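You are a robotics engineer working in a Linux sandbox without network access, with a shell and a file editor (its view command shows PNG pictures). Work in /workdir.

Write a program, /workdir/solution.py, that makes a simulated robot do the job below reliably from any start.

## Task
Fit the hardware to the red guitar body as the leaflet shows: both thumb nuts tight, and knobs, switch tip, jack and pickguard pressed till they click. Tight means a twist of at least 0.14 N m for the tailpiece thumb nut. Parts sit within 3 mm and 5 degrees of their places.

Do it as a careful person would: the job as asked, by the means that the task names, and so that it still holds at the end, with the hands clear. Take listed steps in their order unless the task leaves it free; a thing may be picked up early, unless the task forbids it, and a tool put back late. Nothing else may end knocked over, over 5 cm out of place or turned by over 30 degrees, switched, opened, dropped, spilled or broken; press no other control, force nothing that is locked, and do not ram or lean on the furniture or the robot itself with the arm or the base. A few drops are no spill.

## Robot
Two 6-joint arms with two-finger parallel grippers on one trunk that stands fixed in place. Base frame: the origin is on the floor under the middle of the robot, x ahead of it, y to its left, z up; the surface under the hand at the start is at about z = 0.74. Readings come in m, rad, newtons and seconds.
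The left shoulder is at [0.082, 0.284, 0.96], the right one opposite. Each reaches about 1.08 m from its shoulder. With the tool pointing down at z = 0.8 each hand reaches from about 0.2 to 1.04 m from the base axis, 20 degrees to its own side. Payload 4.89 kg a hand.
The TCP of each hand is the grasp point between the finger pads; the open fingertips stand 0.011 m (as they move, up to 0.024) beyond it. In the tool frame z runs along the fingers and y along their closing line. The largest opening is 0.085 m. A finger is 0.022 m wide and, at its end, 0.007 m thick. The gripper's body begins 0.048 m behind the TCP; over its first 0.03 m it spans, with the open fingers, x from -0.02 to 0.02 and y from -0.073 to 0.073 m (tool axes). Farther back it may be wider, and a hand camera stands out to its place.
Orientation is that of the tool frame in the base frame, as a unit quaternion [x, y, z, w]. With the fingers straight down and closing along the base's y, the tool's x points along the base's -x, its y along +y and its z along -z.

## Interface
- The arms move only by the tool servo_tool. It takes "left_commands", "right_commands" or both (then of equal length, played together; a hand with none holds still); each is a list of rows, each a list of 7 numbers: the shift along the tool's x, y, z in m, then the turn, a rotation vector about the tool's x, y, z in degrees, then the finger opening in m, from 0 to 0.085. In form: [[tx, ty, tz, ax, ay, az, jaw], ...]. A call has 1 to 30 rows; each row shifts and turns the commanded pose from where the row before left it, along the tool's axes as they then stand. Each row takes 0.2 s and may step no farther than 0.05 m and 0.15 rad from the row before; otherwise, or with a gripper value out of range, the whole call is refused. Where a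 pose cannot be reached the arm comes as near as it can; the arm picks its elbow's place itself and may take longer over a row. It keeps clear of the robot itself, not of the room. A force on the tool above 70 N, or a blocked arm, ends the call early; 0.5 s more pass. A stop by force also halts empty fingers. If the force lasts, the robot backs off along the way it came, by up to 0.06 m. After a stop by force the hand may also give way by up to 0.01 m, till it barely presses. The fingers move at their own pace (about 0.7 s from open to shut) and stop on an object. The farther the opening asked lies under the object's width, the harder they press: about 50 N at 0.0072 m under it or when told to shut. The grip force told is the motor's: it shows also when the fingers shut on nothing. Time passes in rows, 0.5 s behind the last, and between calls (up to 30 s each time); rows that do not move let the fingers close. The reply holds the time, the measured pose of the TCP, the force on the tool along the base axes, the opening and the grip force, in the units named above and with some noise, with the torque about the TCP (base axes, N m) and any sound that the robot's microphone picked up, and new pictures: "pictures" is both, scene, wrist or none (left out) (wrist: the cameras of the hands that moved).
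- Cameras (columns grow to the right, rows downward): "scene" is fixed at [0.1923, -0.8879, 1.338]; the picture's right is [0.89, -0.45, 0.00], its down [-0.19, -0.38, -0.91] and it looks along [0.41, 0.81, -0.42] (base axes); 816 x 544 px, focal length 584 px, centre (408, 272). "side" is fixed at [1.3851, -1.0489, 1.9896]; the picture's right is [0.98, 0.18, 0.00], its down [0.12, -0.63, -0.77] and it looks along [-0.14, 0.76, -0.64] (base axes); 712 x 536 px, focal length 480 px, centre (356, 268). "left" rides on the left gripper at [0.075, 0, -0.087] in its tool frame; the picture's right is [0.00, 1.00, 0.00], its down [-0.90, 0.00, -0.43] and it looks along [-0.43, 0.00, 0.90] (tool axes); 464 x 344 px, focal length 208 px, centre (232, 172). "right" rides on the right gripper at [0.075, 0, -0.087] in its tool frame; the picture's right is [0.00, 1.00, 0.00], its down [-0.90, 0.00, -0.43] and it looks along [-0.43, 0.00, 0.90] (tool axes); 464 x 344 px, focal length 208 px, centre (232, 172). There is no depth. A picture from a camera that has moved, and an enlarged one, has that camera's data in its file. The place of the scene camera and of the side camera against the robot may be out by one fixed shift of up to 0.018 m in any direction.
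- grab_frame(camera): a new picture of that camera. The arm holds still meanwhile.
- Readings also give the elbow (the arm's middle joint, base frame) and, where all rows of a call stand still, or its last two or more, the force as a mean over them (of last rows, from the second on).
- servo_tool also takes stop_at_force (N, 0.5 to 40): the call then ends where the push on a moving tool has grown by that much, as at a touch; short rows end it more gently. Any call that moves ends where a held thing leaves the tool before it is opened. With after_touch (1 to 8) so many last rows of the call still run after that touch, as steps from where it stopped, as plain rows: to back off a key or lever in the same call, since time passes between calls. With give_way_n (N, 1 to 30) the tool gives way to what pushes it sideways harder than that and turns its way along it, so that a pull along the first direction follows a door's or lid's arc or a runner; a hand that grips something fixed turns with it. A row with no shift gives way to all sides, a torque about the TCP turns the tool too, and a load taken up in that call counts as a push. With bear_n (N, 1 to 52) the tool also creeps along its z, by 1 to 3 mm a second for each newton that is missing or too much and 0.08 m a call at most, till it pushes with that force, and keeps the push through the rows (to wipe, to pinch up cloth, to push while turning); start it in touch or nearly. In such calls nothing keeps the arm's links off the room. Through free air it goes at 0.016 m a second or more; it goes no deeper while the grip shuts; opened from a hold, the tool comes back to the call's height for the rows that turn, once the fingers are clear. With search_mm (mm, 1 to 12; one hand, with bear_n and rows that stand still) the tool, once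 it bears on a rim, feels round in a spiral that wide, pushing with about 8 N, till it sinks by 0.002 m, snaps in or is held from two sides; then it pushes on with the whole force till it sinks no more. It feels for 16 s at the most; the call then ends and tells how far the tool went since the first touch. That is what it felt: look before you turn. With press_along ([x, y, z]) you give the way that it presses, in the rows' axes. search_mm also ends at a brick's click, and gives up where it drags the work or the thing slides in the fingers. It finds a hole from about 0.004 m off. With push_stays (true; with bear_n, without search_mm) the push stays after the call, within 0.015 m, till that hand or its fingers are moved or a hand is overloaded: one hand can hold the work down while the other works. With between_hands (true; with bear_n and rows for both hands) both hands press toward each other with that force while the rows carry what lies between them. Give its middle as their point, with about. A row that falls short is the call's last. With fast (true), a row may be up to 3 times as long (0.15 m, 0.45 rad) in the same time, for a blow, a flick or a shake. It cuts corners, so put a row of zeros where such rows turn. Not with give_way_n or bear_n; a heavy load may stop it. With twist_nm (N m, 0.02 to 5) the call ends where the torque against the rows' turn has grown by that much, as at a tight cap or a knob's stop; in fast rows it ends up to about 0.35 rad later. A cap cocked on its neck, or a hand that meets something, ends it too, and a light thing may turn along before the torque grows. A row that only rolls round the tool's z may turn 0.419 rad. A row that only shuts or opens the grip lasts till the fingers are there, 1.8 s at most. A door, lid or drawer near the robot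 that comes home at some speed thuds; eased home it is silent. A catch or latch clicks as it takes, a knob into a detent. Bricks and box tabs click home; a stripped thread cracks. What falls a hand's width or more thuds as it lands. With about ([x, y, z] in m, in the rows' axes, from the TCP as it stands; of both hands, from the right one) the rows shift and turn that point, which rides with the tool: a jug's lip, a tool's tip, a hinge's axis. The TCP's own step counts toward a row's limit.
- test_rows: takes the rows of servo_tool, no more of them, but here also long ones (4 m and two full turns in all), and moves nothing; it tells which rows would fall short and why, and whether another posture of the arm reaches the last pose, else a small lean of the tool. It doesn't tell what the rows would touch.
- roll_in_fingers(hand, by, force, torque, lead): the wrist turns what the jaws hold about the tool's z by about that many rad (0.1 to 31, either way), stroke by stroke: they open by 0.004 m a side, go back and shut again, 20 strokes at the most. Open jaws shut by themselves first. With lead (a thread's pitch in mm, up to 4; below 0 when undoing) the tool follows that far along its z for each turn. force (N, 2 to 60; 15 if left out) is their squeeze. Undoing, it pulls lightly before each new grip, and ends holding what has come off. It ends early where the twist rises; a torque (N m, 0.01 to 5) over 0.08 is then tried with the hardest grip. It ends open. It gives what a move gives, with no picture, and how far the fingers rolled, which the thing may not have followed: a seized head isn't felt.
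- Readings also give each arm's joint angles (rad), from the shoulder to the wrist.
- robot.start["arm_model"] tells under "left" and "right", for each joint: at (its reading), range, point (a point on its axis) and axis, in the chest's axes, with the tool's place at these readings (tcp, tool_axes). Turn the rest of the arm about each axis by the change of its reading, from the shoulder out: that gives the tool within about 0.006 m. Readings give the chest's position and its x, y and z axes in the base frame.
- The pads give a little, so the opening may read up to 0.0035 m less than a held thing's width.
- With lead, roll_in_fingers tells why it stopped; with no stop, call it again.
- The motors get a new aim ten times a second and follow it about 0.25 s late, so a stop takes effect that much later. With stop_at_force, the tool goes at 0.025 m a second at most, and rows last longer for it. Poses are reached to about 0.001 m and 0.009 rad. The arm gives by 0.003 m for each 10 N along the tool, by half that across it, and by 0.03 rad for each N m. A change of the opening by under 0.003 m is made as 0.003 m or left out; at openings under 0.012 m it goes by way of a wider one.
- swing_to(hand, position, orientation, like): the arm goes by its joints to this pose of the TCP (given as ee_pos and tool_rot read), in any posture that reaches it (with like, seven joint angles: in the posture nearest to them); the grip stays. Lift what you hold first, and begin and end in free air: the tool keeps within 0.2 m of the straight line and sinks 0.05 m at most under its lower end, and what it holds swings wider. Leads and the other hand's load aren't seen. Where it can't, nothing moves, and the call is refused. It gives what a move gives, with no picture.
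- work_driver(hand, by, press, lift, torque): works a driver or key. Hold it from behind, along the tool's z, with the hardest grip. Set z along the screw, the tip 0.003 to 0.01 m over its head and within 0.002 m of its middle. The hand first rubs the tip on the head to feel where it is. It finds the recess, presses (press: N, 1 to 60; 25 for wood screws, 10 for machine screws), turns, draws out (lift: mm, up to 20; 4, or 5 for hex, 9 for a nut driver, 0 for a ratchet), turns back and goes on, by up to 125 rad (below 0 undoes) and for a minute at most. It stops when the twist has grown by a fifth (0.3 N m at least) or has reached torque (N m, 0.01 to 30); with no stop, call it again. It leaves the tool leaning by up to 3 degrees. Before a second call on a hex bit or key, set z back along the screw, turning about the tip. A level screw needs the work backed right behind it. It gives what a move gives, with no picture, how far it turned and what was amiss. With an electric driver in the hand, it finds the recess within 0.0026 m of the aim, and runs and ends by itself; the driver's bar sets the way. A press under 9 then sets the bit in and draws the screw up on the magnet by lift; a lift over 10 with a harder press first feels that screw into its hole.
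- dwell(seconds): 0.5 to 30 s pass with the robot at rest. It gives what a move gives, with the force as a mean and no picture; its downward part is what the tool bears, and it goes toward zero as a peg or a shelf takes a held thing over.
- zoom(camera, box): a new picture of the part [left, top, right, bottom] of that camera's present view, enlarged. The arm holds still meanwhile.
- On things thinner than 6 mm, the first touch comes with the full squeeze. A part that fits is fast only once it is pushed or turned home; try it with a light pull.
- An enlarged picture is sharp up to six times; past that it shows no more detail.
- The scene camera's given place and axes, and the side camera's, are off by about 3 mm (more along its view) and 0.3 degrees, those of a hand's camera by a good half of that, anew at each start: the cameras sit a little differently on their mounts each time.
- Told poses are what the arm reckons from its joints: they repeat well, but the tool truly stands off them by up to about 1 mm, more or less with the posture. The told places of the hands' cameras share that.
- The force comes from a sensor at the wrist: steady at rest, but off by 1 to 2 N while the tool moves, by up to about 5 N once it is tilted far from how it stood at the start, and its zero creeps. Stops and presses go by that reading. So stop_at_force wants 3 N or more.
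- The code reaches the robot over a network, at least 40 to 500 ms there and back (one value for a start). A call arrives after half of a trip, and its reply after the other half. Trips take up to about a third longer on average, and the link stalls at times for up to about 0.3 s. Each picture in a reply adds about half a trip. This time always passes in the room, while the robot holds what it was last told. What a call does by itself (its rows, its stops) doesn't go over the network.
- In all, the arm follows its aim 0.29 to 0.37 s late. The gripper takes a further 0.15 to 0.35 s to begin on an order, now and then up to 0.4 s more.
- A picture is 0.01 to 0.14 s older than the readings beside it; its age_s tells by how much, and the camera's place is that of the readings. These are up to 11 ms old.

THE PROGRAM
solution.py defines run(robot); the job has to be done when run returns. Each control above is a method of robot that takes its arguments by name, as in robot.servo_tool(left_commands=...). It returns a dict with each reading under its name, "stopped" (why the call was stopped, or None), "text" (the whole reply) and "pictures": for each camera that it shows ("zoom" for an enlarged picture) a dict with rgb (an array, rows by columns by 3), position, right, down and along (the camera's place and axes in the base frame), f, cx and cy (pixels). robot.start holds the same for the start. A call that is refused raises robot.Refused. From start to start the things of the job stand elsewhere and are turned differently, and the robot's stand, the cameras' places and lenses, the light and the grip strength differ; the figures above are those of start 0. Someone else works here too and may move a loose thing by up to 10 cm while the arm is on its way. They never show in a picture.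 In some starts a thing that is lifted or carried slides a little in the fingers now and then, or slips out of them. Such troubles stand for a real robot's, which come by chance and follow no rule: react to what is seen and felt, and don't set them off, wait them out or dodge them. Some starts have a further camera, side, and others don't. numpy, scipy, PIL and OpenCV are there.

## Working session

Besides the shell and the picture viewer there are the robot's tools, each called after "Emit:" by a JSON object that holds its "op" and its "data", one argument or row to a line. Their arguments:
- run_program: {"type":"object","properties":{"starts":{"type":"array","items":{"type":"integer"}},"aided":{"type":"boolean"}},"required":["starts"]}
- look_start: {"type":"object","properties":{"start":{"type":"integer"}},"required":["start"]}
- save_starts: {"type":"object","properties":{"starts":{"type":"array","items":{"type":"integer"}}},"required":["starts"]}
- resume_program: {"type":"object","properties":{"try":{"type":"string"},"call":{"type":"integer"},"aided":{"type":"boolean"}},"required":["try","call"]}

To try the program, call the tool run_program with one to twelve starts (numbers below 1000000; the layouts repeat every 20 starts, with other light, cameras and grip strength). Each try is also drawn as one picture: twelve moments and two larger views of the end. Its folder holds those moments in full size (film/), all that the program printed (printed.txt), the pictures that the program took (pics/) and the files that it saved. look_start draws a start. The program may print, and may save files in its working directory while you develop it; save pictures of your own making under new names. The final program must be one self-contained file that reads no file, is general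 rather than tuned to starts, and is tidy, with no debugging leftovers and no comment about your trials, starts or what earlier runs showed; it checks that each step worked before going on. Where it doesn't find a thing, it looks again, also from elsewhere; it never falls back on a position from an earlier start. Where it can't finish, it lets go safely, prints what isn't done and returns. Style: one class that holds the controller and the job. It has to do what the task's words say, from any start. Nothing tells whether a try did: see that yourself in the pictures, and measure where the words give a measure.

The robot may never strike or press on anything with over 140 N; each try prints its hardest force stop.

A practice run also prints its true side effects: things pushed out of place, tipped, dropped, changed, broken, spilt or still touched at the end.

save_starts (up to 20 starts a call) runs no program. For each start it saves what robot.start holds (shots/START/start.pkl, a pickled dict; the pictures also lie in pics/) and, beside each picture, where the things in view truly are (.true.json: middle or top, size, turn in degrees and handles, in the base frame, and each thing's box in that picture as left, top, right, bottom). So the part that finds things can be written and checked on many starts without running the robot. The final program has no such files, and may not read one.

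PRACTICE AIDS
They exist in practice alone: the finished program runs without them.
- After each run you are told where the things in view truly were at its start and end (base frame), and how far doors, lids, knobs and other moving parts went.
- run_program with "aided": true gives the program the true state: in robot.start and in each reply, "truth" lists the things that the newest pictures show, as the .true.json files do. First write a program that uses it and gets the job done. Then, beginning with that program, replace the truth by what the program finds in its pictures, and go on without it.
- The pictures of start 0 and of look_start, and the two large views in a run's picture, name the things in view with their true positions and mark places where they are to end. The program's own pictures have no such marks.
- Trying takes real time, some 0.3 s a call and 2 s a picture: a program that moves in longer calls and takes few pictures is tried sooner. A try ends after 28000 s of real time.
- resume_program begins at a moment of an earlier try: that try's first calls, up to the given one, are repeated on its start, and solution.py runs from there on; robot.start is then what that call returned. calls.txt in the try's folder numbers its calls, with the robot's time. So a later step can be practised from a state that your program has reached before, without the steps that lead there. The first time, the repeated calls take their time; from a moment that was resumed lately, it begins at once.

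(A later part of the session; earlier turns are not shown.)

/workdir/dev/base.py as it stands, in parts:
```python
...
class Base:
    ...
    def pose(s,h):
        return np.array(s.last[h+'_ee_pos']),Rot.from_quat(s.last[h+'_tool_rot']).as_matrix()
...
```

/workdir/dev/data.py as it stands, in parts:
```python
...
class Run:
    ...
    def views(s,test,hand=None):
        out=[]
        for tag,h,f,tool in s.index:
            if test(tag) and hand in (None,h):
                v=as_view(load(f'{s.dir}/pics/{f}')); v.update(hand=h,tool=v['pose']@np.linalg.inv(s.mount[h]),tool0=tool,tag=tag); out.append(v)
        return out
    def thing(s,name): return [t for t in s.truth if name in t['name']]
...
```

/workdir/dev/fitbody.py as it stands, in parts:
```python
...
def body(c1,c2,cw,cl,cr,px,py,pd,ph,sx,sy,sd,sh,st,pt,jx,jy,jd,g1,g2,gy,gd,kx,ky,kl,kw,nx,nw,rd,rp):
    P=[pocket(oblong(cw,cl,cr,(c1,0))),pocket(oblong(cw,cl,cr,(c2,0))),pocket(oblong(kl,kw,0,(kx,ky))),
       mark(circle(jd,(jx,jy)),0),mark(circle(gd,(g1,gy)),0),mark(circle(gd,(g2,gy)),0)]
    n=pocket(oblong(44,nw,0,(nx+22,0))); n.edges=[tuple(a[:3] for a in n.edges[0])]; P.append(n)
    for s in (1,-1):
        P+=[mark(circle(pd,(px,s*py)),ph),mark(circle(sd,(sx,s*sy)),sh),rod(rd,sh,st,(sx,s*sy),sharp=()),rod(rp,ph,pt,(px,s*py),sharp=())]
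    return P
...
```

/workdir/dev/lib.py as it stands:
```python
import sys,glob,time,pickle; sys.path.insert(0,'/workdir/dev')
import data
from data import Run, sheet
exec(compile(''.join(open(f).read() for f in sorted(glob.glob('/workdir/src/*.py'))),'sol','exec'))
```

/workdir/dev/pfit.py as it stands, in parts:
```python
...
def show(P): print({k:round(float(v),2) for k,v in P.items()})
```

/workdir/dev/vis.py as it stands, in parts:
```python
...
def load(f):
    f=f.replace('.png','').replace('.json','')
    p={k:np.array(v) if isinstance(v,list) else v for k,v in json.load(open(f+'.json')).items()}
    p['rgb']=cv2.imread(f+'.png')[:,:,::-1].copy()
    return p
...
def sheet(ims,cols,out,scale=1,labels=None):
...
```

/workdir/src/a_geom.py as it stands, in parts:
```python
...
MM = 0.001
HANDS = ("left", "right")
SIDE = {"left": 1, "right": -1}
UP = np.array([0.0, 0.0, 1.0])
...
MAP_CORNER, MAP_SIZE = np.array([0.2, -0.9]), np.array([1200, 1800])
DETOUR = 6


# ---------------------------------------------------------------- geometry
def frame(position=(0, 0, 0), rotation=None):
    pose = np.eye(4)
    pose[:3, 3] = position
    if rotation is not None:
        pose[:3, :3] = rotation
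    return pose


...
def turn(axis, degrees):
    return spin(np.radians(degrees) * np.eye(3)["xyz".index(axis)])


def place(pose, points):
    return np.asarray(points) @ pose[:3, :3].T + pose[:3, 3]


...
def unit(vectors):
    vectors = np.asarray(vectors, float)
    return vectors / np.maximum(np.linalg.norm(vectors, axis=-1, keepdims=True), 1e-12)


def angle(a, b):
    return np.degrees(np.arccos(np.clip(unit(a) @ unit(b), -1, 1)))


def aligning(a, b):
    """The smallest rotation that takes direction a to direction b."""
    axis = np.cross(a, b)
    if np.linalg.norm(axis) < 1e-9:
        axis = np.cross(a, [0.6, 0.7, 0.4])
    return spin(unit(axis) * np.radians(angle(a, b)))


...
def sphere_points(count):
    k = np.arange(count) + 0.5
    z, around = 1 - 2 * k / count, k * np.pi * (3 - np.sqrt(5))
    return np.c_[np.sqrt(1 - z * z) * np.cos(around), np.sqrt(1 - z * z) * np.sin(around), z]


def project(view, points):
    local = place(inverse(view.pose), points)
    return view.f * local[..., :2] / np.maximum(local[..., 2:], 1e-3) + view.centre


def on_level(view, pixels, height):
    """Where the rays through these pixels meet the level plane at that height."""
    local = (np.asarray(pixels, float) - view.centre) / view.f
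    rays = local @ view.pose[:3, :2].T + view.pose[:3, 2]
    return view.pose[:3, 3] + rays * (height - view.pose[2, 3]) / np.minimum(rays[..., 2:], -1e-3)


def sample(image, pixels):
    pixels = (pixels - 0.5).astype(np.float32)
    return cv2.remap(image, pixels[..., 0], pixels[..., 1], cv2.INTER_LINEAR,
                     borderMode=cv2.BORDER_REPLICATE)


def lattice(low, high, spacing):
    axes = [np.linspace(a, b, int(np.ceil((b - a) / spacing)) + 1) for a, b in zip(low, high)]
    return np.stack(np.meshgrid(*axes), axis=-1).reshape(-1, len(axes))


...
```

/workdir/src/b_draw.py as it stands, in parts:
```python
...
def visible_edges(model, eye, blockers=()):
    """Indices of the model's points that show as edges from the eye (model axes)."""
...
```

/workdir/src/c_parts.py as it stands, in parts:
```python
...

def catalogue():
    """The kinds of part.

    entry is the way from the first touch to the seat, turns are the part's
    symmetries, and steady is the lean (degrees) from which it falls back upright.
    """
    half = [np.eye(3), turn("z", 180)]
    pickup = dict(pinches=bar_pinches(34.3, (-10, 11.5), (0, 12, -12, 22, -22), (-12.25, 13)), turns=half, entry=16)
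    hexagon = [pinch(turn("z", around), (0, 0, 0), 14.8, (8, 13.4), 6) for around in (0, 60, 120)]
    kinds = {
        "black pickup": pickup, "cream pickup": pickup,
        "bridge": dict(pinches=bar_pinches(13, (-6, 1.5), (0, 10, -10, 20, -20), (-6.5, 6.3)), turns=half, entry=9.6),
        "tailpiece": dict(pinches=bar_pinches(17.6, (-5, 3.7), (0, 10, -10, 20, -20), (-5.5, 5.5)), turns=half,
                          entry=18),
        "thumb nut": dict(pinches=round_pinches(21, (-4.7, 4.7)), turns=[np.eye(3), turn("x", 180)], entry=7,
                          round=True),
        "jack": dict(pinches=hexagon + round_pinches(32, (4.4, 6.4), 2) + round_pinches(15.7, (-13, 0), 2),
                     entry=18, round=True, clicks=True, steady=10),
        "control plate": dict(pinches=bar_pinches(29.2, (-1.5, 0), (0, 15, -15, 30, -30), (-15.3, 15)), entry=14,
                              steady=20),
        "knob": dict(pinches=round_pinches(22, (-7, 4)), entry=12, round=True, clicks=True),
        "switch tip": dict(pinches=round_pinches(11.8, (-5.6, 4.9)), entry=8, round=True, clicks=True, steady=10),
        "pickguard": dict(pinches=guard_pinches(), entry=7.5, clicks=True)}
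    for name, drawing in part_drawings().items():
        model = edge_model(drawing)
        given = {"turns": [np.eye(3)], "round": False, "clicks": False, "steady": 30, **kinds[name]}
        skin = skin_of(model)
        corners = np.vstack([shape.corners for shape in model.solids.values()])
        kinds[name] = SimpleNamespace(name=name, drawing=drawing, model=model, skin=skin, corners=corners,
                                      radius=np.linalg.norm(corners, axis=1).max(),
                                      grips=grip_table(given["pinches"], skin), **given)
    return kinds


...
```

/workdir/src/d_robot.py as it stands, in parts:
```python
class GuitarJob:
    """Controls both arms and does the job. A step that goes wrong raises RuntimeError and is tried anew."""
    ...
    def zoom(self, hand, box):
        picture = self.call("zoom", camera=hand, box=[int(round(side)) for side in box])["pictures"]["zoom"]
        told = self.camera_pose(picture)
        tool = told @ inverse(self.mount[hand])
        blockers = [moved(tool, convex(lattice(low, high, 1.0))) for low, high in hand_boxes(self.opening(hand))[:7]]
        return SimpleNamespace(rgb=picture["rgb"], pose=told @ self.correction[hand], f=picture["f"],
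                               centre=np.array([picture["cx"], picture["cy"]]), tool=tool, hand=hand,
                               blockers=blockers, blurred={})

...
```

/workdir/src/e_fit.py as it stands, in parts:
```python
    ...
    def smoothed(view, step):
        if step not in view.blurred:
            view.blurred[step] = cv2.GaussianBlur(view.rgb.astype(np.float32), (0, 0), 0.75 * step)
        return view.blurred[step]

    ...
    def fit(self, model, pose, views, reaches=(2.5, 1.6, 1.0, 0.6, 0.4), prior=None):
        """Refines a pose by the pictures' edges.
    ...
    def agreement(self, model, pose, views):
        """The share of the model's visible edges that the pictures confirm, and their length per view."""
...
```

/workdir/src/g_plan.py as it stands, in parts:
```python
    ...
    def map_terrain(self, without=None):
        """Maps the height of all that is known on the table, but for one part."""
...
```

```bash
cd /workdir && cat > src/f_find.py <<'E'

    # ------------------------------------------------------------ searching pictures

    def edge_pixels(self, view):
        """The picture's edges: their pixels, their directions and how clear they are."""
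        image = self.smoothed(view, 1)
        dx, dy = (cv2.Sobel(image, cv2.CV_32F, *order) / 4 for order in ((1, 0), (0, 1)))
        xx, xy, yy = (dx * dx).sum(axis=2), (dx * dy).sum(axis=2), (dy * dy).sum(axis=2)
        slope = np.sqrt((xx + yy) / (0.25 + np.linalg.norm(image, axis=2) / 300))
        heading = np.arctan2(2 * xy, xx - yy) / 2
        across = np.dstack([np.cos(heading), np.sin(heading)])
        pixels = np.indices(slope.shape)[::-1].transpose(1, 2, 0) + 0.5
        ridge = (slope > 8) & (slope >= sample(slope, pixels + across)) & (slope > sample(slope, pixels - across))
        return pixels[ridge], across[ridge][:, ::-1] * [1, -1], slope[ridge] ** 2 / (slope[ridge] ** 2 + 14 ** 2)

    def chart(self, views, middle, half, grain):
        """Lays pictures taken from one place out on the level square round middle.

        The chart has the colours, and a layer of edge evidence for each of eight directions.
        """
        size = int(2 * half / grain)
        corner = middle[:2] - half
        ground = corner + (np.indices((size, size)).transpose(1, 2, 0) + 0.5) * grain
        ground = np.dstack([ground, np.full((size, size), middle[2])])
        layers, rgb = np.zeros((8, size, size), np.float32), np.zeros((size, size, 3), np.float32)
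        seen = np.zeros((size, size), bool)
        for view in views:
            pixels = project(view, ground)
            inside = ((pixels > 0) & (pixels < view.rgb.shape[1::-1])).all(axis=2)
            rgb[inside] = sample(self.smoothed(view, 1), pixels)[inside]
            seen |= inside
            pixels, along, clear = self.edge_pixels(view)
            points = on_level(view, pixels, middle[2])[:, :2]
            cells = np.floor((points - corner) / grain).astype(int)
            layer = direction_layer(on_level(view, pixels + along, middle[2])[:, :2] - points)
            inside = ((cells >= 0) & (cells < size)).all(axis=1)
            np.maximum.at(layers, (layer[inside], *cells[inside].T), clear[inside])
        layers = np.max([share * ndimage.maximum_filter(layers, (1, width, width))
                         for share, width in ((1, 1), (0.85, 3), (0.45, 5))], axis=0)
        layers = np.maximum(layers, 0.75 * ndimage.maximum_filter1d(layers, 3, axis=0, mode="wrap"))
        layers = np.where(seen, (layers - 0.4 * layers.mean(axis=0)) * 1.15, 0.2).clip(0, 1)
        return SimpleNamespace(views=views, eye=views[0].pose[:3, 3], level=middle[2], corner=corner, grain=grain,
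                               layers=np.rint(LEVELS * layers).astype(np.uint8), rgb=rgb, seen=seen)

    @staticmethod
    def outlines(kind, sights):
        """For each direction of sight, in the part's axes, evenly spread points of the edges that show."""
        nearest = (sights @ SIGHTS.T).argmax(axis=1)
        for k in set(nearest) - set(kind.outlines):
            index = visible_edges(kind.model, (0.25 + 3 * kind.radius) * SIGHTS[k])
            run = np.cumsum(kind.model.length[index])
            kind.outlines[k] = index[np.searchsorted(run, (np.arange(PROBES) + 0.5) / PROBES * run[-1])]
        return np.array([kind.outlines[k] for k in nearest])

    def match_outlines(self, kind, chart, rotations, centres):
        """Edge evidence for the part in each attitude, at each shift within a window round its centre."""
        index = self.outlines(kind, np.einsum("nij,ni->nj", rotations, unit(chart.eye - centres)))
        rays = kind.model.points[index] @ rotations.transpose(0, 2, 1) + (centres - chart.eye)[:, None]
        tangents = kind.model.tangents[index] @ rotations.transpose(0, 2, 1)
        layer = direction_layer(tangents[..., :2] - rays[..., :2] * tangents[..., 2:] / rays[..., 2:])
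        points = chart.eye[:2] + rays[..., :2] * (chart.level - chart.eye[2]) / rays[..., 2:]
        cells = np.floor((points - chart.corner) / chart.grain).astype(int) - WINDOW // 2
        windows = np.lib.stride_tricks.sliding_window_view(chart.layers, (WINDOW, WINDOW), axis=(1, 2))
        cells = cells.clip(0, windows.shape[1] - 1)
        total = np.zeros((len(rotations), WINDOW, WINDOW), np.uint8)
        for k in range(PROBES):
            total += windows[layer[:, k], cells[:, k, 0], cells[:, k, 1]]
        return total / np.float32(LEVELS * PROBES)

    def best_matches(self, kind, charts, spot, rotations, count=1):
        """The best few (evidence, pose) of a part that rests on the spot's level, in the window round it."""
        centres = spot - (rotations[:, 2] @ kind.corners.T).min(axis=1)[:, None] * UP
        evidence = 0
        for done, chart in enumerate(charts):
            evidence = evidence + self.match_outlines(kind, chart, rotations, centres)
            peaks = evidence.reshape(len(rotations), -1).max(axis=1)
            keep = np.argsort(-peaks)[:max(len(peaks) // 4, 12 * count)]
            evidence, rotations, centres = evidence[keep], rotations[keep], centres[keep]
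        matches = []
        for grid, rotation, centre in zip(evidence / len(charts), rotations, centres):
            if len(matches) < count and all(unlike(kind, rotation, pose[:3, :3]) for _, pose in matches):
                shift = (np.array(np.unravel_index(grid.argmax(), grid.shape)) - WINDOW // 2) * charts[0].grain
                matches.append((grid.max(), frame(centre + np.r_[shift, 0], rotation)))
        return matches

    def floors(self, point, radius):
        """The levels on which a part at this place may rest; one that straddles a step lies between two."""
        heights = self.terrain.ground[self.cells(point + radius * SIGHTS[::5])]
        levels, counts = np.unique(heights.round(3), return_counts=True)
        return levels[counts > 2]
E
python3 - <<'E'
import re
p='/workdir/src/a_geom.py'; s=open(p).read()
s=s.replace("DETOUR = 6\n","DETOUR = 6\nWINDOW, PROBES, LEVELS = 32, 50, 5\n")
s=s.replace('''def project(view, points):''','''SIGHTS = sphere_points(200)


def direction_layer(directions):
    """Sorts level directions into eight classes, opposite ones alike."""
    return np.rint(np.arctan2(directions[..., 1], directions[..., 0]) * 8 / np.pi).astype(int) % 8


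def project(view, points):''')
open(p,'w').write(s)
p='/workdir/src/c_parts.py'; s=open(p).read()
s=s.replace('''def catalogue():''','''def bar_attitudes(rolls, pitches, step, period):
    return np.array([turn("z", yaw) @ turn("y", pitch) @ turn("x", roll)
                     for roll, pitch, yaw in itertools.product(rolls, pitches, np.arange(0, period, step))])


def round_attitudes(count, spins=(0,)):
    return np.array([aligning(UP, axis) @ turn("z", around)
                     for axis in [UP, -UP, *sphere_points(count)] for around in spins])


def unlike(kind, one, other):
    """Whether two attitudes of a part differ clearly, its symmetries aside."""
    if kind.round:
        return all(angle(one @ same[:, 2], other[:, 2]) > 20 for same in kind.turns)
    return all(np.trace((one @ same).T @ other) < 1 + 2 * np.cos(np.radians(20)) for same in kind.turns)


def catalogue():''')
s=s.replace('''turns=half, entry=16)''','''turns=half, entry=16,
                  rolls=(0, 90, 180))''')
s=s.replace('''(-6.5, 6.3)), turns=half, entry=9.6),''','''(-6.5, 6.3)), turns=half, entry=9.6,
                       rolls=(0, 90, 180)),''')
s=s.replace('''                          entry=18),''','''                          entry=18, rolls=(0, 90)),''')
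s=s.replace('''                              steady=20),''','''                              steady=20, rolls=(0, 72, -72, 135, -135)),''')
s=s.replace('''entry=7.5, clicks=True)}''','''entry=7.5, clicks=True, rolls=(0, 32, -32, 50, 180))}''')
s=s.replace('''        kinds[name] = SimpleNamespace(name=name, drawing=drawing, model=model, skin=skin, corners=corners,
''','''        if given["round"]:
            likely, possible = round_attitudes(60), round_attitudes(300, (0, 20, 40) if name == "jack" else (0,))
        else:
            period = 360 // len(given["turns"])
            likely = bar_attitudes(given["rolls"], (0,), 4, period)
            possible = bar_attitudes(range(0, 360, 15), (0, 11, -11), 3, period)
        kinds[name] = SimpleNamespace(name=name, drawing=drawing, model=model, skin=skin, corners=corners,
                                      likely=likely, possible=possible, outlines={},
''')
open(p,'w').write(s)
E
cat > dev/offl.py <<'E'
import sys; sys.path.insert(0,'/workdir/dev')
from lib import *
NAMES={'black pickup':'black','cream pickup':'cream','bridge':'saddle','tailpiece':'stop tail','thumb nut':'nut','jack':'jack','control plate':'plate','knob':'knob','switch tip':'tip','pickguard':'guard'}
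class R: 
    Refused=Exception
    start=pickle.load(open('/workdir/shots/0/start.pkl','rb'))
J=GuitarJob(R)
def NS(v,corr=np.eye(4)): return SimpleNamespace(rgb=v['rgb'],pose=v['pose']@corr,f=v['f'],centre=v['centre'],blockers=[],blurred={},hand=v['hand'],tool=v['tool'])
def setup(start):
    r=Run(start); B=r.thing('body')[0]['centre']
    J.body=frame([B[0]+0.001,B[1]+0.0055,0.787],turn('z',-90)); J.bench=J.body.copy(); J.loose=[]; J.map_terrain()
    return r
def stations(r,h): return [s for s in ([NS(v) for v in r.views(lambda t:t[0]=='tile' and t[1]==k,h)] for k in range(4)) if s]
E
cat > /tmp/t3.py <<'E'
import sys; sys.path.insert(0,'/workdir/dev')
from offl import *
r=setup(int(sys.argv[1])); ims=[]
for h in HANDS:
    mid=J.bench[:3,3]+[0.02,0.3*SIDE[h],-0.03]
    t=time.time(); charts=[J.chart(s,mid,0.36,1.3*MM) for s in stations(r,h)]; print('charts',time.time()-t)
    ims+=[c.rgb.astype(np.uint8) for c in charts]+[c.layers.max(0)*50 for c in charts]
    g=WINDOW*1.3*MM
    spots=mid[:2]+lattice((-0.22,-0.22),(0.25,0.2),g) if h=='left' else mid[:2]+lattice((-0.22,-0.2),(0.25,0.22),g)
    for name in (list(J.kinds)[:5] if h=='left' else list(J.kinds)[5:]):
        k=J.kinds[name]; t=time.time(); res=[]
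        for sp in spots:
            cs=[c for c in charts if c.seen[tuple(((sp-c.corner)/c.grain).astype(int))]]
            cs=sorted(cs,key=lambda c:np.linalg.norm(c.eye[:2]-sp))[:3]
            if cs:
              for z in J.floors(np.r_[sp,0],0.02):
                res+=J.best_matches(k,cs,np.r_[sp,z],k.likely)
        res.sort(key=lambda x:-x[0]); T=np.array([t['centre'] for t in r.thing(NAMES[name])])
        print(h,name,len(k.likely),'%.1fs'%(time.time()-t),' '.join('%.2f(%d)'%(e,1e3*np.linalg.norm(T-p[:3,3],axis=1).min()) for e,p in res[:10]))
sheet(ims,4,'/workdir/view/a.png',scale=0.8)
E
python3 /tmp/t3.py 23
```

```text
charts 0.9069118499755859
left black pickup 135 0.6s 0.89(205) 0.79(1) 0.77(2) 0.74(206) 0.70(324) 0.66(303) 0.66(320) 0.66(9) 0.64(278) 0.63(282)
left cream pickup 135 0.6s 0.89(3) 0.79(208) 0.77(208) 0.74(5) 0.70(399) 0.66(421) 0.66(400) 0.66(205) 0.64(410) 0.63(411)
left bridge 135 0.6s 0.74(201) 0.72(116) 0.71(3) 0.71(331) 0.71(329) 0.66(11) 0.65(108) 0.63(300) 0.62(145) 0.62(276)
left tailpiece 90 0.4s 0.74(2) 0.70(114) 0.60(24) 0.60(26) 0.59(384) 0.57(98) 0.56(420) 0.56(385) 0.56(371) 0.54(369)
left thumb nut 62 0.3s 0.83(2) 0.74(245) 0.72(172) 0.70(207) 0.70(155) 0.69(451) 0.69(2) 0.67(263) 0.64(238) 0.63(436)
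charts 0.8557665348052979
right jack 62 0.4s 0.67(5) 0.61(11) 0.55(512) 0.53(309) 0.53(395) 0.52(497) 0.52(386) 0.52(394) 0.52(322) 0.52(192)
right control plate 450 1.9s 0.60(2) 0.58(8) 0.58(9) 0.54(220) 0.53(224) 0.53(331) 0.53(231) 0.52(160) 0.51(258) 0.51(339)
right knob 62 0.3s 0.81(2) 0.81(3) 0.80(3) 0.80(2) 0.74(4) 0.73(10) 0.71(96) 0.71(3) 0.68(116) 0.66(256)
right switch tip 62 0.3s 0.75(4) 0.69(191) 0.65(189) 0.65(222) 0.64(222) 0.61(223) 0.61(411) 0.60(233) 0.59(412) 0.59(225)
right pickguard 450 1.8s 0.86(7) 0.68(452) 0.65(358) 0.64(426) 0.62(11) 0.62(432) 0.62(335) 0.60(328) 0.60(9) 0.60(356)
```

```bash
cd /workdir && python3 - <<'E'
p='/workdir/src/f_find.py'; s=open(p).read()
s=s.replace('''            pixels, along, clear = self.edge_pixels(view)
''','''            pixels, along, clear = view.edges = view.edges or self.edge_pixels(view)
''')
s=s.replace('''        """The levels on which a part at this place may rest; one that straddles a step lies between two."""''','''        """The levels on which a part at this place may rest."""''')
s+='''
    @staticmethod
    def shows(view, point):
        pixel = project(view, point)
        return bool(((pixel > 0) & (pixel < view.rgb.shape[1::-1])).all())

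    def colour_of(self, kind, pose, views):
        """The median colour of the part's main body."""
        shape = kind.model.solids[kind.main]
        points = place(pose, shape.centre + 0.7 * (shape.corners - shape.centre))
        colours = [sample(self.smoothed(view, 1), project(view, point)[None, None])[0, 0]
                   for view in views for point in points[::len(points) // 24] if self.shows(view, point)]
        return np.median(colours, axis=0)

    def identify(self, kind, stations, point):
        """The pose that suits the pictures best for a part of this kind near the point, and its rating."""
        stations = sorted((views for views in stations if any(self.shows(view, point) for view in views)),
                          key=lambda views: np.linalg.norm(views[0].pose[:3, 3] - point))[:3]
        stations = [[view for view in views
                     if any(self.shows(view, point + kind.radius * sight) for sight in SIGHTS[::10])]
                    for views in stations]
        charts = [self.chart(views, point, kind.radius + 0.03, 0.8 * MM) for views in stations]
        views = sum(stations, [])
        matches = [match for level in self.floors(point, kind.radius)
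                   for match in self.best_matches(kind, charts, np.r_[point[:2], level], kind.possible, 3)]
        matches.sort(key=lambda match: -match[0])
        poses = [self.fit(kind.model, pose, views, (2.5, 1.5, 0.9, 0.6)) for _, pose in matches[:4]]
        return [(self.agreement(kind.model, pose, views)[0], m[0], pose, views) for pose, m in zip(poses, matches)]
'''
open(p,'w').write(s)
p='/workdir/src/d_robot.py'; s=open(p).read()
s=s.replace("blockers=blockers, blurred={})","blockers=blockers, blurred={}, edges=None)")
open(p,'w').write(s)
p='/workdir/src/c_parts.py'; s=open(p).read()
s=s.replace('''"steady": 30, **kinds[name]}''','''"steady": 30, "main": 0, **kinds[name]}''')
open(p,'w').write(s)
E
sed -i 's/blockers=\[\],blurred={}/blockers=[],blurred={},edges=None/' dev/offl.py
cat > /tmp/t4.py <<'E'
import sys; sys.path.insert(0,'/workdir/dev')
from offl import *
out={}
for st in map(int,sys.argv[1:]):
  r=setup(st); S={h:stations(r,h) for h in HANDS}
  for name,k in J.kinds.items():
    h='left' if list(J.kinds).index(name)<5 else 'right'
    for T in r.thing(NAMES[name]):
        t=time.time()
        try: res=J.identify(k,S[h],np.array(T['centre'])+[0.003,-0.002,0])
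        except Exception as e: print(st,name,'ERR',repr(e)); continue
        res.sort(key=lambda x:-x[0]); a,e,p,vs=res[0]
        c=J.colour_of(k,p,vs); hsv=cv2.cvtColor(np.float32([[c/255]]),cv2.COLOR_RGB2HSV)[0,0]
        out.setdefault(name,[]).append('%2d %.1fs true tilt %3d | d%.1f '%(st,time.time()-t,T['tilt'],1e3*np.linalg.norm(p[:3,3]-T['centre']))+' '.join('%.2f/%.2f/%d'%(a,e,angle(p[:3,2],UP)) for a,e,p,_ in res)+' hsv %d %.2f %.2f'%tuple(hsv))
for n in out: print(n); print('\n'.join('   '+l for l in out[n]))
E
python3 /tmp/t4.py 0 19 22 23 24 25 26 28 34 35 37 38
```

```text
Traceback (most recent call last):
  File "/tmp/t4.py", line 13, in <module>
    c=J.colour_of(k,p,vs); hsv=cv2.cvtColor(np.float32([[c/255]]),cv2.COLOR_RGB2HSV)[0,0]
  File "sol", line 901, in colour_of
ValueError: slice step cannot be zero
```

```bash
cd /workdir && python3 - <<'E'
p='/workdir/src/f_find.py'; s=open(p).read()
s=s.replace('''        shape = kind.model.solids[kind.main]
        points = place(pose, shape.centre + 0.7 * (shape.corners - shape.centre))
''','''        shape = kind.model.solids[0]
        corners = shape.corners[np.linspace(0, len(shape.corners) - 1, 24).astype(int)]
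        points = place(pose, shape.centre + 0.65 * (corners - shape.centre))
''').replace("points[::len(points) // 24]","points")
open(p,'w').write(s)
p='/workdir/src/c_parts.py'; s=open(p).read()
s=s.replace('''"steady": 30, "main": 0, **kinds[name]}''','''"steady": 30, **kinds[name]}''')
open(p,'w').write(s)
E
time python3 /tmp/t4.py 0 19 22 23 24 25 26 28 34 35 37 38
```

```text
black pickup
    0 0.3s true tilt   7 | d2.6 0.61/0.59/6 0.54/0.57/171 0.31/0.46/90 hsv 37 0.36 0.03
   19 0.3s true tilt   0 | d3.5 0.69/0.70/176 0.69/0.68/0 0.46/0.51/105 hsv 207 0.26 0.15
   22 0.6s true tilt   0 | d2.2 0.63/0.66/2 0.56/0.64/5 0.55/0.62/171 0.52/0.66/179 hsv 308 0.06 0.12
   23 0.5s true tilt   0 | d3.1 0.71/0.64/1 0.71/0.75/1 0.61/0.74/177 0.59/0.65/177 hsv 210 0.10 0.09
   24 0.4s true tilt  11 | d2.4 0.66/0.73/10 0.59/0.46/9 0.58/0.67/169 0.53/0.45/169 hsv 28 0.34 0.09
   25 0.5s true tilt   0 | d3.2 0.75/0.77/1 0.74/0.73/178 0.74/0.67/1 0.73/0.81/179 hsv 23 0.31 0.05
   26 0.3s true tilt  15 | d5.3 0.76/0.65/16 0.76/0.72/16 0.75/0.72/161 0.75/0.67/161 hsv 52 0.13 0.24
   28 0.3s true tilt   0 | d1.3 0.78/0.83/0 0.72/0.78/177 0.41/0.55/108 hsv 166 0.05 0.09
   34 0.5s true tilt   0 | d2.1 0.71/0.76/1 0.69/0.75/179 0.68/0.80/179 0.62/0.69/3 hsv 48 0.30 0.14
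   35 0.5s true tilt   0 | d3.2 0.76/0.75/179 0.75/0.77/1 0.52/0.61/169 0.39/0.61/13 hsv 48 0.16 0.22
   37 0.3s true tilt  20 | d4.0 0.78/0.70/19 0.75/0.61/159 0.55/0.64/91 0.51/0.65/91 hsv 51 0.05 0.16
   38 0.4s true tilt   0 | d1.7 0.71/0.81/0 0.68/0.83/177 0.42/0.63/173 0.41/0.58/5 hsv 230 0.05 0.11
cream pickup
    0 0.4s true tilt   0 | d1.5 0.74/0.76/178 0.72/0.74/0 0.33/0.46/106 hsv 47 0.23 0.83
   19 0.2s true tilt   0 | d2.5 0.91/0.89/179 0.86/0.75/1 0.55/0.61/46 hsv 50 0.19 0.93
   22 0.3s true tilt   0 | d1.9 0.82/0.77/179 0.82/0.63/179 0.82/0.68/179 0.72/0.68/2 hsv 47 0.21 1.00
   23 0.2s true tilt   0 | d2.6 0.86/0.87/179 0.85/0.78/1 0.32/0.44/88 hsv 42 0.26 0.89
   24 0.3s true tilt   0 | d4.3 0.74/0.64/179 0.74/0.75/179 0.68/0.73/2 0.37/0.66/46 hsv 47 0.26 1.00
   25 0.3s true tilt   0 | d2.1 0.92/0.86/179 0.92/0.64/179 0.80/0.81/1 0.80/0.60/1 hsv 42 0.28 0.84
   26 0.2s true tilt   0 | d4.7 0.81/0.73/0 0.60/0.73/178 0.50/0.55/144 hsv 45 0.31 0.97
   28 0.3s true tilt   0 | d2.2 0.77/0.77/178 0.77/0.73/1 0.30/0.50/61 hsv 49 0.21 0.96
   34 0.2s true tilt   0 | d2.3 0.89/0.84/179 0.78/0.78/1 0.47/0.48/110 hsv 45 0.28 0.93
   35 0.3s true tilt  10 | d4.3 0.90/0.69/170 0.81/0.55/9 0.81/0.70/9 0.61/0.62/168 hsv 59 0.15 1.00
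   37 0.3s true tilt   0 | d5.2 0.72/0.60/1 0.69/0.61/178 0.61/0.51/109 hsv 44 0.26 0.97
   38 0.3s true tilt   0 | d1.4 0.69/0.71/0 0.69/0.75/179 0.36/0.45/157 hsv 44 0.20 0.93
bridge
    0 0.4s true tilt   0 | d1.3 0.84/0.73/177 0.71/0.72/151 0.71/0.74/171 0.69/0.72/153 hsv 33 0.20 0.45
   19 0.3s true tilt   0 | d6.6 0.80/0.83/172 0.78/0.79/169 0.70/0.77/118 0.58/0.74/123 hsv 36 0.31 0.67
   22 0.2s true tilt   0 | d5.4 0.70/0.72/178 0.59/0.67/149 0.56/0.71/141 hsv 28 0.31 0.57
   23 0.3s true tilt   0 | d2.2 0.77/0.70/0 0.64/0.68/126 0.63/0.68/179 hsv 31 0.38 0.51
   24 0.4s true tilt   0 | d2.9 0.66/0.67/0 0.54/0.68/175 0.52/0.69/152 hsv 38 0.68 0.43
   25 0.3s true tilt   0 | d4.6 0.71/0.82/174 0.66/0.78/23 0.66/0.78/23 0.63/0.80/159 hsv 35 0.19 0.63
   26 0.3s true tilt   0 | d4.2 0.73/0.78/178 0.70/0.73/8 0.57/0.72/142 0.57/0.72/163 hsv 43 0.34 0.48
   28 0.4s true tilt  90 | d1.5 0.81/0.73/85 0.62/0.53/86 0.58/0.54/162 0.42/0.54/160 hsv 43 0.15 0.49
   34 0.3s true tilt   0 | d3.0 0.69/0.69/8 0.61/0.70/144 0.59/0.69/132 hsv 36 0.44 0.69
   35 0.4s true tilt   0 | d2.4 0.90/0.76/177 0.81/0.78/167 0.69/0.76/153 0.69/0.76/143 hsv 38 0.28 0.67
   37 0.3s true tilt   0 | d3.4 0.76/0.76/178 0.70/0.70/22 0.60/0.71/162 hsv 27 0.36 0.52
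   38 0.3s true tilt   0 | d5.2 0.69/0.78/147 0.61/0.77/171 0.59/0.78/169 0.58/0.79/175 hsv 45 0.33 0.54
tailpiece
    0 0.4s true tilt   0 | d8.9 0.56/0.64/175 0.56/0.60/177 0.55/0.61/149 0.48/0.60/15 hsv 41 0.25 0.33
   19 0.3s true tilt   0 | d6.3 0.63/0.77/170 0.56/0.74/167 0.54/0.75/24 0.51/0.65/167 hsv 52 0.10 0.56
   22 0.3s true tilt   0 | d4.3 0.51/0.71/159 0.47/0.68/78 0.46/0.71/4 0.39/0.69/144 hsv 34 0.16 0.67
   23 0.3s true tilt   0 | d9.9 0.80/0.73/171 0.74/0.73/171 0.66/0.70/146 0.63/0.70/15 hsv 35 0.23 0.44
   24 0.2s true tilt  13 | d7.3 0.72/0.84/167 0.60/0.80/26 0.58/0.83/28 0.53/0.81/157 hsv 73 0.00 1.00
   25 0.2s true tilt   0 | d2.6 0.60/0.56/3 0.51/0.56/173 0.49/0.57/90 hsv 36 0.26 0.35
   26 0.4s true tilt   0 | d3.5 0.59/0.61/1 0.54/0.66/174 0.50/0.61/163 0.44/0.64/163 hsv 43 0.24 0.39
   28 0.2s true tilt  10 | d14.1 0.87/0.83/162 0.70/0.80/9 0.70/0.77/7 0.69/0.78/161 hsv 43 0.26 0.37
   34 0.4s true tilt   0 | d3.0 0.54/0.65/176 0.50/0.66/163 0.49/0.64/64 0.43/0.65/156 hsv 43 0.30 0.46
   35 0.2s true tilt   0 | d2.3 0.60/0.66/176 0.56/0.63/3 0.42/0.62/151 hsv 38 0.26 0.64
   37 0.3s true tilt   0 | d17.5 0.64/0.79/163 0.63/0.75/3 0.59/0.77/160 0.51/0.76/34 hsv 46 0.07 0.64
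   38 0.3s true tilt   0 | d4.1 0.62/0.61/75 0.53/0.60/0 0.50/0.62/172 hsv 43 0.14 0.51
thumb nut
    0 0.1s true tilt   0 | d1.4 0.60/0.72/178 0.60/0.76/178 0.58/0.72/2 0.44/0.58/33 hsv 52 0.05 0.62
    0 0.0s true tilt  90 | d0.5 0.70/0.62/94 0.38/0.51/88 0.38/0.52/15 hsv 45 0.10 0.42
   19 0.2s true tilt   0 | d4.2 0.69/0.68/2 0.69/0.68/2 0.69/0.71/177 0.69/0.64/2 hsv 58 0.08 0.47
   19 0.1s true tilt   0 | d3.4 0.67/0.73/174 0.45/0.64/152 0.43/0.62/134 hsv 64 0.02 0.83
   22 0.1s true tilt  90 | d3.6 0.59/0.59/94 0.57/0.55/85 0.40/0.51/85 0.36/0.52/8 hsv 27 0.14 0.74
   22 0.1s true tilt   0 | d1.5 0.55/0.67/177 0.51/0.57/7 0.50/0.56/161 hsv 31 0.16 0.60
   23 0.1s true tilt   0 | d2.6 0.66/0.70/179 0.54/0.58/13 0.47/0.60/20 hsv 38 0.11 0.61
   23 0.1s true tilt  90 | d3.2 0.63/0.65/94 0.57/0.56/90 0.55/0.67/86 0.54/0.57/88 hsv 36 0.10 0.70
   24 0.1s true tilt   0 | d2.7 0.57/0.76/177 0.56/0.67/178 0.49/0.67/160 hsv 40 0.13 0.83
   24 0.1s true tilt   0 | d3.5 0.64/0.55/176 0.64/0.59/176 0.52/0.56/17 hsv 41 0.13 0.77
   25 0.1s true tilt   0 | d2.5 0.66/0.62/179 0.65/0.63/178 0.65/0.74/178 hsv 37 0.17 0.51
   25 0.1s true tilt  90 | d1.0 0.54/0.64/93 0.41/0.54/85 0.35/0.51/8 0.34/0.51/79 hsv 35 0.07 0.62
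   26 0.1s true tilt   0 | d11.5 0.73/0.88/2 0.71/0.78/4 0.68/0.89/178 0.67/0.78/12 hsv 55 0.11 0.83
   26 0.1s true tilt   0 | d5.0 0.64/0.70/178 0.64/0.67/1 0.63/0.72/178 hsv 44 0.23 0.47
   28 0.1s true tilt  32 | d1.8 0.70/0.67/33 0.70/0.58/33 0.62/0.57/26 0.45/0.49/16 hsv 51 0.15 0.47
   28 0.1s true tilt   0 | d2.1 0.77/0.74/1 0.77/0.81/178 0.77/0.73/178 hsv 62 0.08 0.64
   34 0.1s true tilt   0 | d2.4 0.55/0.75/176 0.54/0.67/5 0.54/0.68/5 0.42/0.60/162 hsv 47 0.13 0.76
   34 0.1s true tilt   0 | d2.5 0.63/0.86/177 0.62/0.79/167 0.59/0.80/172 hsv 48 0.13 0.83
   35 0.1s true tilt   0 | d3.5 0.69/0.71/1 0.66/0.76/176 0.49/0.70/20 hsv 40 0.21 0.72
   35 0.1s true tilt   0 | d3.4 0.65/0.71/179 0.65/0.75/0 0.65/0.68/0 hsv 41 0.20 0.66
   37 0.1s true tilt   0 | d5.7 0.61/0.64/178 0.61/0.69/2 0.59/0.66/5 hsv 43 0.15 0.55
   37 0.1s true tilt   0 | d5.6 0.64/0.70/4 0.64/0.66/5 0.62/0.67/4 hsv 44 0.09 0.77
   38 0.1s true tilt   0 | d1.7 0.54/0.72/177 0.53/0.66/5 0.53/0.61/174 hsv 40 0.15 0.53
   38 0.1s true tilt   0 | d1.0 0.57/0.65/4 0.56/0.58/4 0.49/0.59/159 0.44/0.51/167 hsv 44 0.16 0.47
jack
    0 0.2s true tilt   0 | d3.6 0.74/0.59/0 0.74/0.66/0 0.68/0.57/4 hsv 101 0.03 0.49
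   19 0.2s true tilt   0 | d2.3 0.71/0.59/1 0.71/0.72/1 0.60/0.58/5 hsv 41 0.11 0.68
   22 0.1s true tilt   0 | d3.8 0.68/0.61/0 0.51/0.62/176 0.47/0.56/166 0.46/0.55/167 hsv 32 0.18 0.44
   23 0.1s true tilt   0 | d2.9 0.79/0.81/2 0.79/0.80/1 0.69/0.75/176 0.69/0.75/178 hsv 81 0.04 0.61
   24 0.2s true tilt   0 | d1.4 0.66/0.72/3 0.66/0.58/1 0.38/0.57/141 hsv 38 0.20 0.57
   25 0.2s true tilt   0 | d5.2 0.75/0.64/0 0.73/0.54/0 0.46/0.51/0 0.40/0.54/158 hsv 49 0.12 0.40
   26 0.1s true tilt  40 | d5.4 0.68/0.67/41 0.52/0.62/138 0.40/0.61/167 hsv 32 0.28 0.41
   28 0.1s true tilt   0 | d3.0 0.81/0.75/0 0.80/0.74/0 0.77/0.77/173 0.77/0.77/173 hsv 49 0.15 0.51
   34 0.1s true tilt   0 | d2.9 0.72/0.76/1 0.63/0.73/174 0.62/0.65/173 0.49/0.69/168 hsv 40 0.26 0.57
   35 0.1s true tilt   0 | d2.3 0.79/0.63/1 0.79/0.77/1 0.79/0.65/1 hsv 38 0.21 0.62
   37 0.1s true tilt  66 | d2.8 0.51/0.53/61 0.32/0.44/127 0.29/0.44/131 hsv 143 0.03 0.50
   38 0.1s true tilt   0 | d2.6 0.69/0.55/3 0.48/0.51/157 0.44/0.52/174 hsv 44 0.09 0.66
control plate
    0 1.1s true tilt   0 | d2.5 0.69/0.78/1 0.63/0.69/3 0.57/0.69/1 0.55/0.68/4 hsv 24 0.18 0.47
   19 0.8s true tilt   0 | d1.8 0.68/0.79/1 0.60/0.70/4 0.56/0.68/5 0.55/0.69/0 hsv 45 0.14 0.61
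   22 0.4s true tilt   0 | d3.8 0.65/0.70/1 0.55/0.58/1 0.51/0.56/144 hsv 28 0.30 0.45
   23 0.7s true tilt   8 | d2.8 0.79/0.68/8 0.79/0.51/8 0.48/0.58/8 0.37/0.47/1 hsv 184 0.03 0.86
   24 0.8s true tilt   0 | d1.8 0.59/0.74/3 0.52/0.68/4 0.52/0.68/15 0.51/0.66/6 hsv 40 0.30 0.41
   25 0.7s true tilt   0 | d5.1 0.71/0.67/0 0.60/0.61/17 0.51/0.58/1 0.48/0.59/5 hsv 44 0.15 0.47
   26 0.7s true tilt   0 | d3.2 0.71/0.76/0 0.58/0.65/15 0.58/0.63/1 0.58/0.66/1 hsv 42 0.22 0.54
   28 0.7s true tilt   8 | d3.3 0.73/0.67/8 0.61/0.59/8 0.59/0.56/6 0.42/0.52/4 hsv 60 0.04 0.98
   34 0.7s true tilt   7 | d2.7 0.72/0.49/7 0.72/0.61/7 0.53/0.48/6 0.52/0.53/9 hsv 30 0.37 0.88
   35 0.8s true tilt   0 | d2.0 0.67/0.76/2 0.59/0.67/2 0.58/0.68/4 0.54/0.66/3 hsv 35 0.26 0.62
   37 0.6s true tilt   6 | d1.8 0.68/0.44/5 0.53/0.45/8 0.53/0.55/3 0.42/0.52/2 hsv 38 0.01 1.00
   38 0.7s true tilt  25 | d1.2 0.55/0.52/23 0.48/0.54/22 0.40/0.50/23 0.38/0.49/31 hsv 39 0.34 0.56
knob
    0 0.1s true tilt 180 | d3.1 0.86/0.81/178 0.64/0.68/17 0.50/0.66/24 hsv 45 0.85 0.83
    0 0.1s true tilt   0 | d2.7 0.69/0.80/2 0.69/0.66/2 0.60/0.70/176 hsv 42 0.84 0.86
    0 0.1s true tilt   0 | d2.6 0.68/0.70/2 0.67/0.80/2 0.60/0.70/176 hsv 42 0.82 0.88
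   19 0.1s true tilt   0 | d2.4 0.73/0.68/5 0.72/0.81/7 0.64/0.66/174 hsv 41 0.85 0.94
   19 0.1s true tilt   0 | d1.8 0.64/0.64/2 0.64/0.76/2 0.55/0.67/177 hsv 42 0.56 1.00
   19 0.1s true tilt  90 | d2.2 0.78/0.87/91 0.71/0.77/87 0.66/0.83/72 hsv 45 0.54 1.00
   22 0.1s true tilt   0 | d3.2 0.62/0.75/9 0.58/0.69/176 0.58/0.69/78 hsv 38 0.88 0.97
   22 0.1s true tilt   0 | d3.5 0.56/0.71/5 0.54/0.66/2 0.51/0.67/174 hsv 37 0.80 0.95
   22 0.1s true tilt   0 | d2.5 0.58/0.66/175 0.55/0.68/6 0.40/0.70/67 0.39/0.60/67 hsv 37 0.84 0.88
   23 0.1s true tilt   0 | d2.7 0.66/0.78/1 0.59/0.64/175 0.56/0.64/7 hsv 40 0.77 0.86
   23 0.1s true tilt   0 | d2.8 0.64/0.79/1 0.59/0.64/176 0.40/0.61/95 hsv 41 0.81 0.85
   23 0.1s true tilt  28 | d3.2 0.72/0.69/27 0.72/0.80/27 0.60/0.68/147 hsv 42 0.81 0.88
   24 0.1s true tilt   0 | d1.3 0.68/0.63/3 0.67/0.77/10 0.63/0.66/174 hsv 39 0.80 0.95
   24 0.1s true tilt   0 | d1.3 0.59/0.73/1 0.57/0.61/174 0.53/0.62/7 hsv 34 0.63 0.93
   24 0.0s true tilt   0 | d8.4 0.57/0.76/7 0.52/0.75/100 0.48/0.74/68 hsv 35 0.63 0.93
   25 0.1s true tilt   0 | d5.0 0.56/0.67/2 0.49/0.65/81 0.47/0.65/175 hsv 40 0.81 0.81
   25 0.1s true tilt   0 | d4.9 0.56/0.68/3 0.51/0.66/3 0.47/0.65/176 hsv 40 0.81 0.82
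   25 0.1s true tilt   0 | d5.7 0.58/0.61/2 0.55/0.57/6 0.47/0.58/171 hsv 40 0.79 0.87
   26 0.1s true tilt   0 | d3.1 0.63/0.79/3 0.61/0.64/4 0.54/0.64/175 hsv 40 0.92 0.87
   26 0.1s true tilt   0 | d3.2 0.73/0.60/6 0.72/0.62/5 0.72/0.75/5 hsv 36 0.68 0.92
   26 0.1s true tilt   0 | d2.9 0.57/0.78/2 0.56/0.62/3 0.52/0.62/175 hsv 40 0.90 0.88
   28 0.1s true tilt   0 | d3.1 0.63/0.78/1 0.59/0.66/175 0.56/0.65/8 hsv 38 0.71 1.00
   28 0.1s true tilt   0 | d3.1 0.64/0.80/1 0.61/0.66/176 0.60/0.63/3 hsv 38 0.71 1.00
   28 0.1s true tilt   0 | d3.1 0.58/0.70/8 0.56/0.59/13 0.47/0.63/23 hsv 39 0.78 0.97
   34 0.1s true tilt   0 | d2.8 0.60/0.74/2 0.60/0.69/175 0.54/0.64/8 hsv 37 0.73 1.00
   34 0.1s true tilt   0 | d3.0 0.57/0.76/1 0.56/0.63/7 0.56/0.69/175 hsv 37 0.76 1.00
   34 0.1s true tilt   0 | d3.0 0.60/0.62/175 0.56/0.68/2 0.44/0.60/109 hsv 37 0.71 1.00
   35 0.1s true tilt   0 | d1.8 0.66/0.78/2 0.66/0.66/1 0.59/0.70/177 hsv 34 0.62 0.99
   35 0.1s true tilt  90 | d1.8 0.78/0.71/88 0.67/0.74/77 0.56/0.66/23 hsv 38 0.75 0.90
   35 0.1s true tilt   0 | d5.6 0.61/0.80/2 0.46/0.74/109 0.37/0.74/96 hsv 37 0.59 1.00
   37 0.1s true tilt   0 | d3.0 0.53/0.73/4 0.51/0.56/175 0.49/0.60/9 hsv 41 0.80 0.89
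   37 0.1s true tilt   0 | d2.5 0.58/0.76/4 0.58/0.63/5 0.52/0.60/174 hsv 42 0.85 0.96
   37 0.0s true tilt  41 | d3.0 0.74/0.79/41 0.71/0.74/31 0.68/0.75/49 hsv 42 0.86 0.88
   38 0.1s true tilt   0 | d0.5 0.56/0.67/3 0.52/0.64/174 0.50/0.58/8 hsv 39 0.81 0.93
   38 0.1s true tilt   0 | d0.5 0.54/0.61/4 0.54/0.75/3 0.49/0.64/177 hsv 38 0.76 0.91
   38 0.1s true tilt   0 | d0.8 0.52/0.77/2 0.51/0.59/3 0.48/0.63/176 hsv 39 0.77 0.92
switch tip
    0 0.1s true tilt  90 | d2.7 0.97/0.88/83 0.81/0.77/69 0.71/0.78/97 hsv 75 0.05 0.94
   19 0.0s true tilt  90 | d1.5 0.95/0.82/84 0.95/0.88/97 0.75/0.81/84 hsv 30 0.00 1.00
   22 0.1s true tilt  90 | d2.9 0.71/0.70/89 0.67/0.69/74 0.63/0.70/73 hsv 31 0.15 0.99
   23 0.0s true tilt  90 | d3.1 0.82/0.77/88 0.80/0.73/90 0.80/0.78/85 hsv 61 0.06 0.82
   24 0.1s true tilt  90 | d1.0 0.80/0.77/92 0.69/0.71/73 0.63/0.69/132 hsv 43 0.14 0.94
   25 0.1s true tilt  90 | d4.9 0.84/0.68/90 0.72/0.66/73 0.69/0.68/65 hsv 50 0.08 0.87
   26 0.1s true tilt  90 | d3.7 0.85/0.83/91 0.70/0.79/84 0.69/0.74/78 hsv 39 0.17 0.96
   28 0.1s true tilt  90 | d3.7 0.87/0.74/90 0.87/0.82/91 0.77/0.78/70 hsv 59 0.10 1.00
   34 0.1s true tilt  90 | d3.0 0.84/0.66/83 0.83/0.57/83 0.66/0.57/75 hsv 57 0.15 1.00
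   35 0.1s true tilt  90 | d1.1 0.79/0.76/90 0.79/0.73/89 0.66/0.76/93 hsv 47 0.11 0.98
   37 0.1s true tilt  90 | d3.7 0.69/0.68/74 0.68/0.72/88 0.67/0.63/86 hsv 64 0.07 0.94
   38 0.1s true tilt  90 | d0.9 0.66/0.78/89 0.64/0.73/76 0.56/0.76/84 hsv 43 0.11 0.93
pickguard
    0 0.6s true tilt  22 | d15.3 0.66/0.70/35 0.66/0.76/20 0.66/0.82/19 0.65/0.68/19 hsv 106 0.03 0.96
   19 0.6s true tilt  21 | d1.1 0.76/0.77/20 0.52/0.61/11 0.43/0.52/10 0.35/0.50/27 hsv 240 0.00 1.00
   22 0.6s true tilt  32 | d2.4 0.64/0.67/27 0.63/0.58/28 0.46/0.53/22 0.46/0.53/23 hsv 30 0.13 0.93
   23 0.5s true tilt  34 | d4.4 0.69/0.74/34 0.69/0.85/33 0.61/0.81/30 0.61/0.81/30 hsv 76 0.04 0.89
   24 0.4s true tilt  12 | d1.7 0.94/0.82/12 0.94/0.85/12 0.94/0.80/12 0.94/0.83/12 hsv 44 0.09 0.95
   25 0.6s true tilt   3 | d5.2 0.81/0.58/2 0.81/0.49/2 0.74/0.49/2 0.36/0.49/8 hsv 71 0.04 0.89
   26 0.7s true tilt  31 | d4.4 0.74/0.86/31 0.64/0.80/22 0.64/0.73/26 0.64/0.78/29 hsv 37 0.11 0.97
   28 0.6s true tilt  22 | d3.9 0.78/0.76/21 0.42/0.56/16 0.36/0.50/15 0.24/0.46/16 hsv 59 0.04 1.00
   34 0.5s true tilt  31 | d2.2 0.66/0.78/27 0.66/0.84/27 0.66/0.76/27 0.66/0.71/26 hsv 57 0.13 1.00
   35 0.8s true tilt  31 | d2.3 0.83/0.81/29 0.83/0.56/29 0.60/0.72/5 0.55/0.53/4 hsv 42 0.09 1.00
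   37 0.6s true tilt   7 | d3.5 0.73/0.46/7 0.73/0.69/7 0.37/0.45/42 0.36/0.49/47 hsv 91 0.04 0.88
   38 0.3s true tilt  31 | d1.2 0.75/0.85/30 0.51/0.57/5 0.33/0.46/28 hsv 49 0.06 0.98
real	0m47.397s
user	1m6.380s
sys	0m0.947s
```

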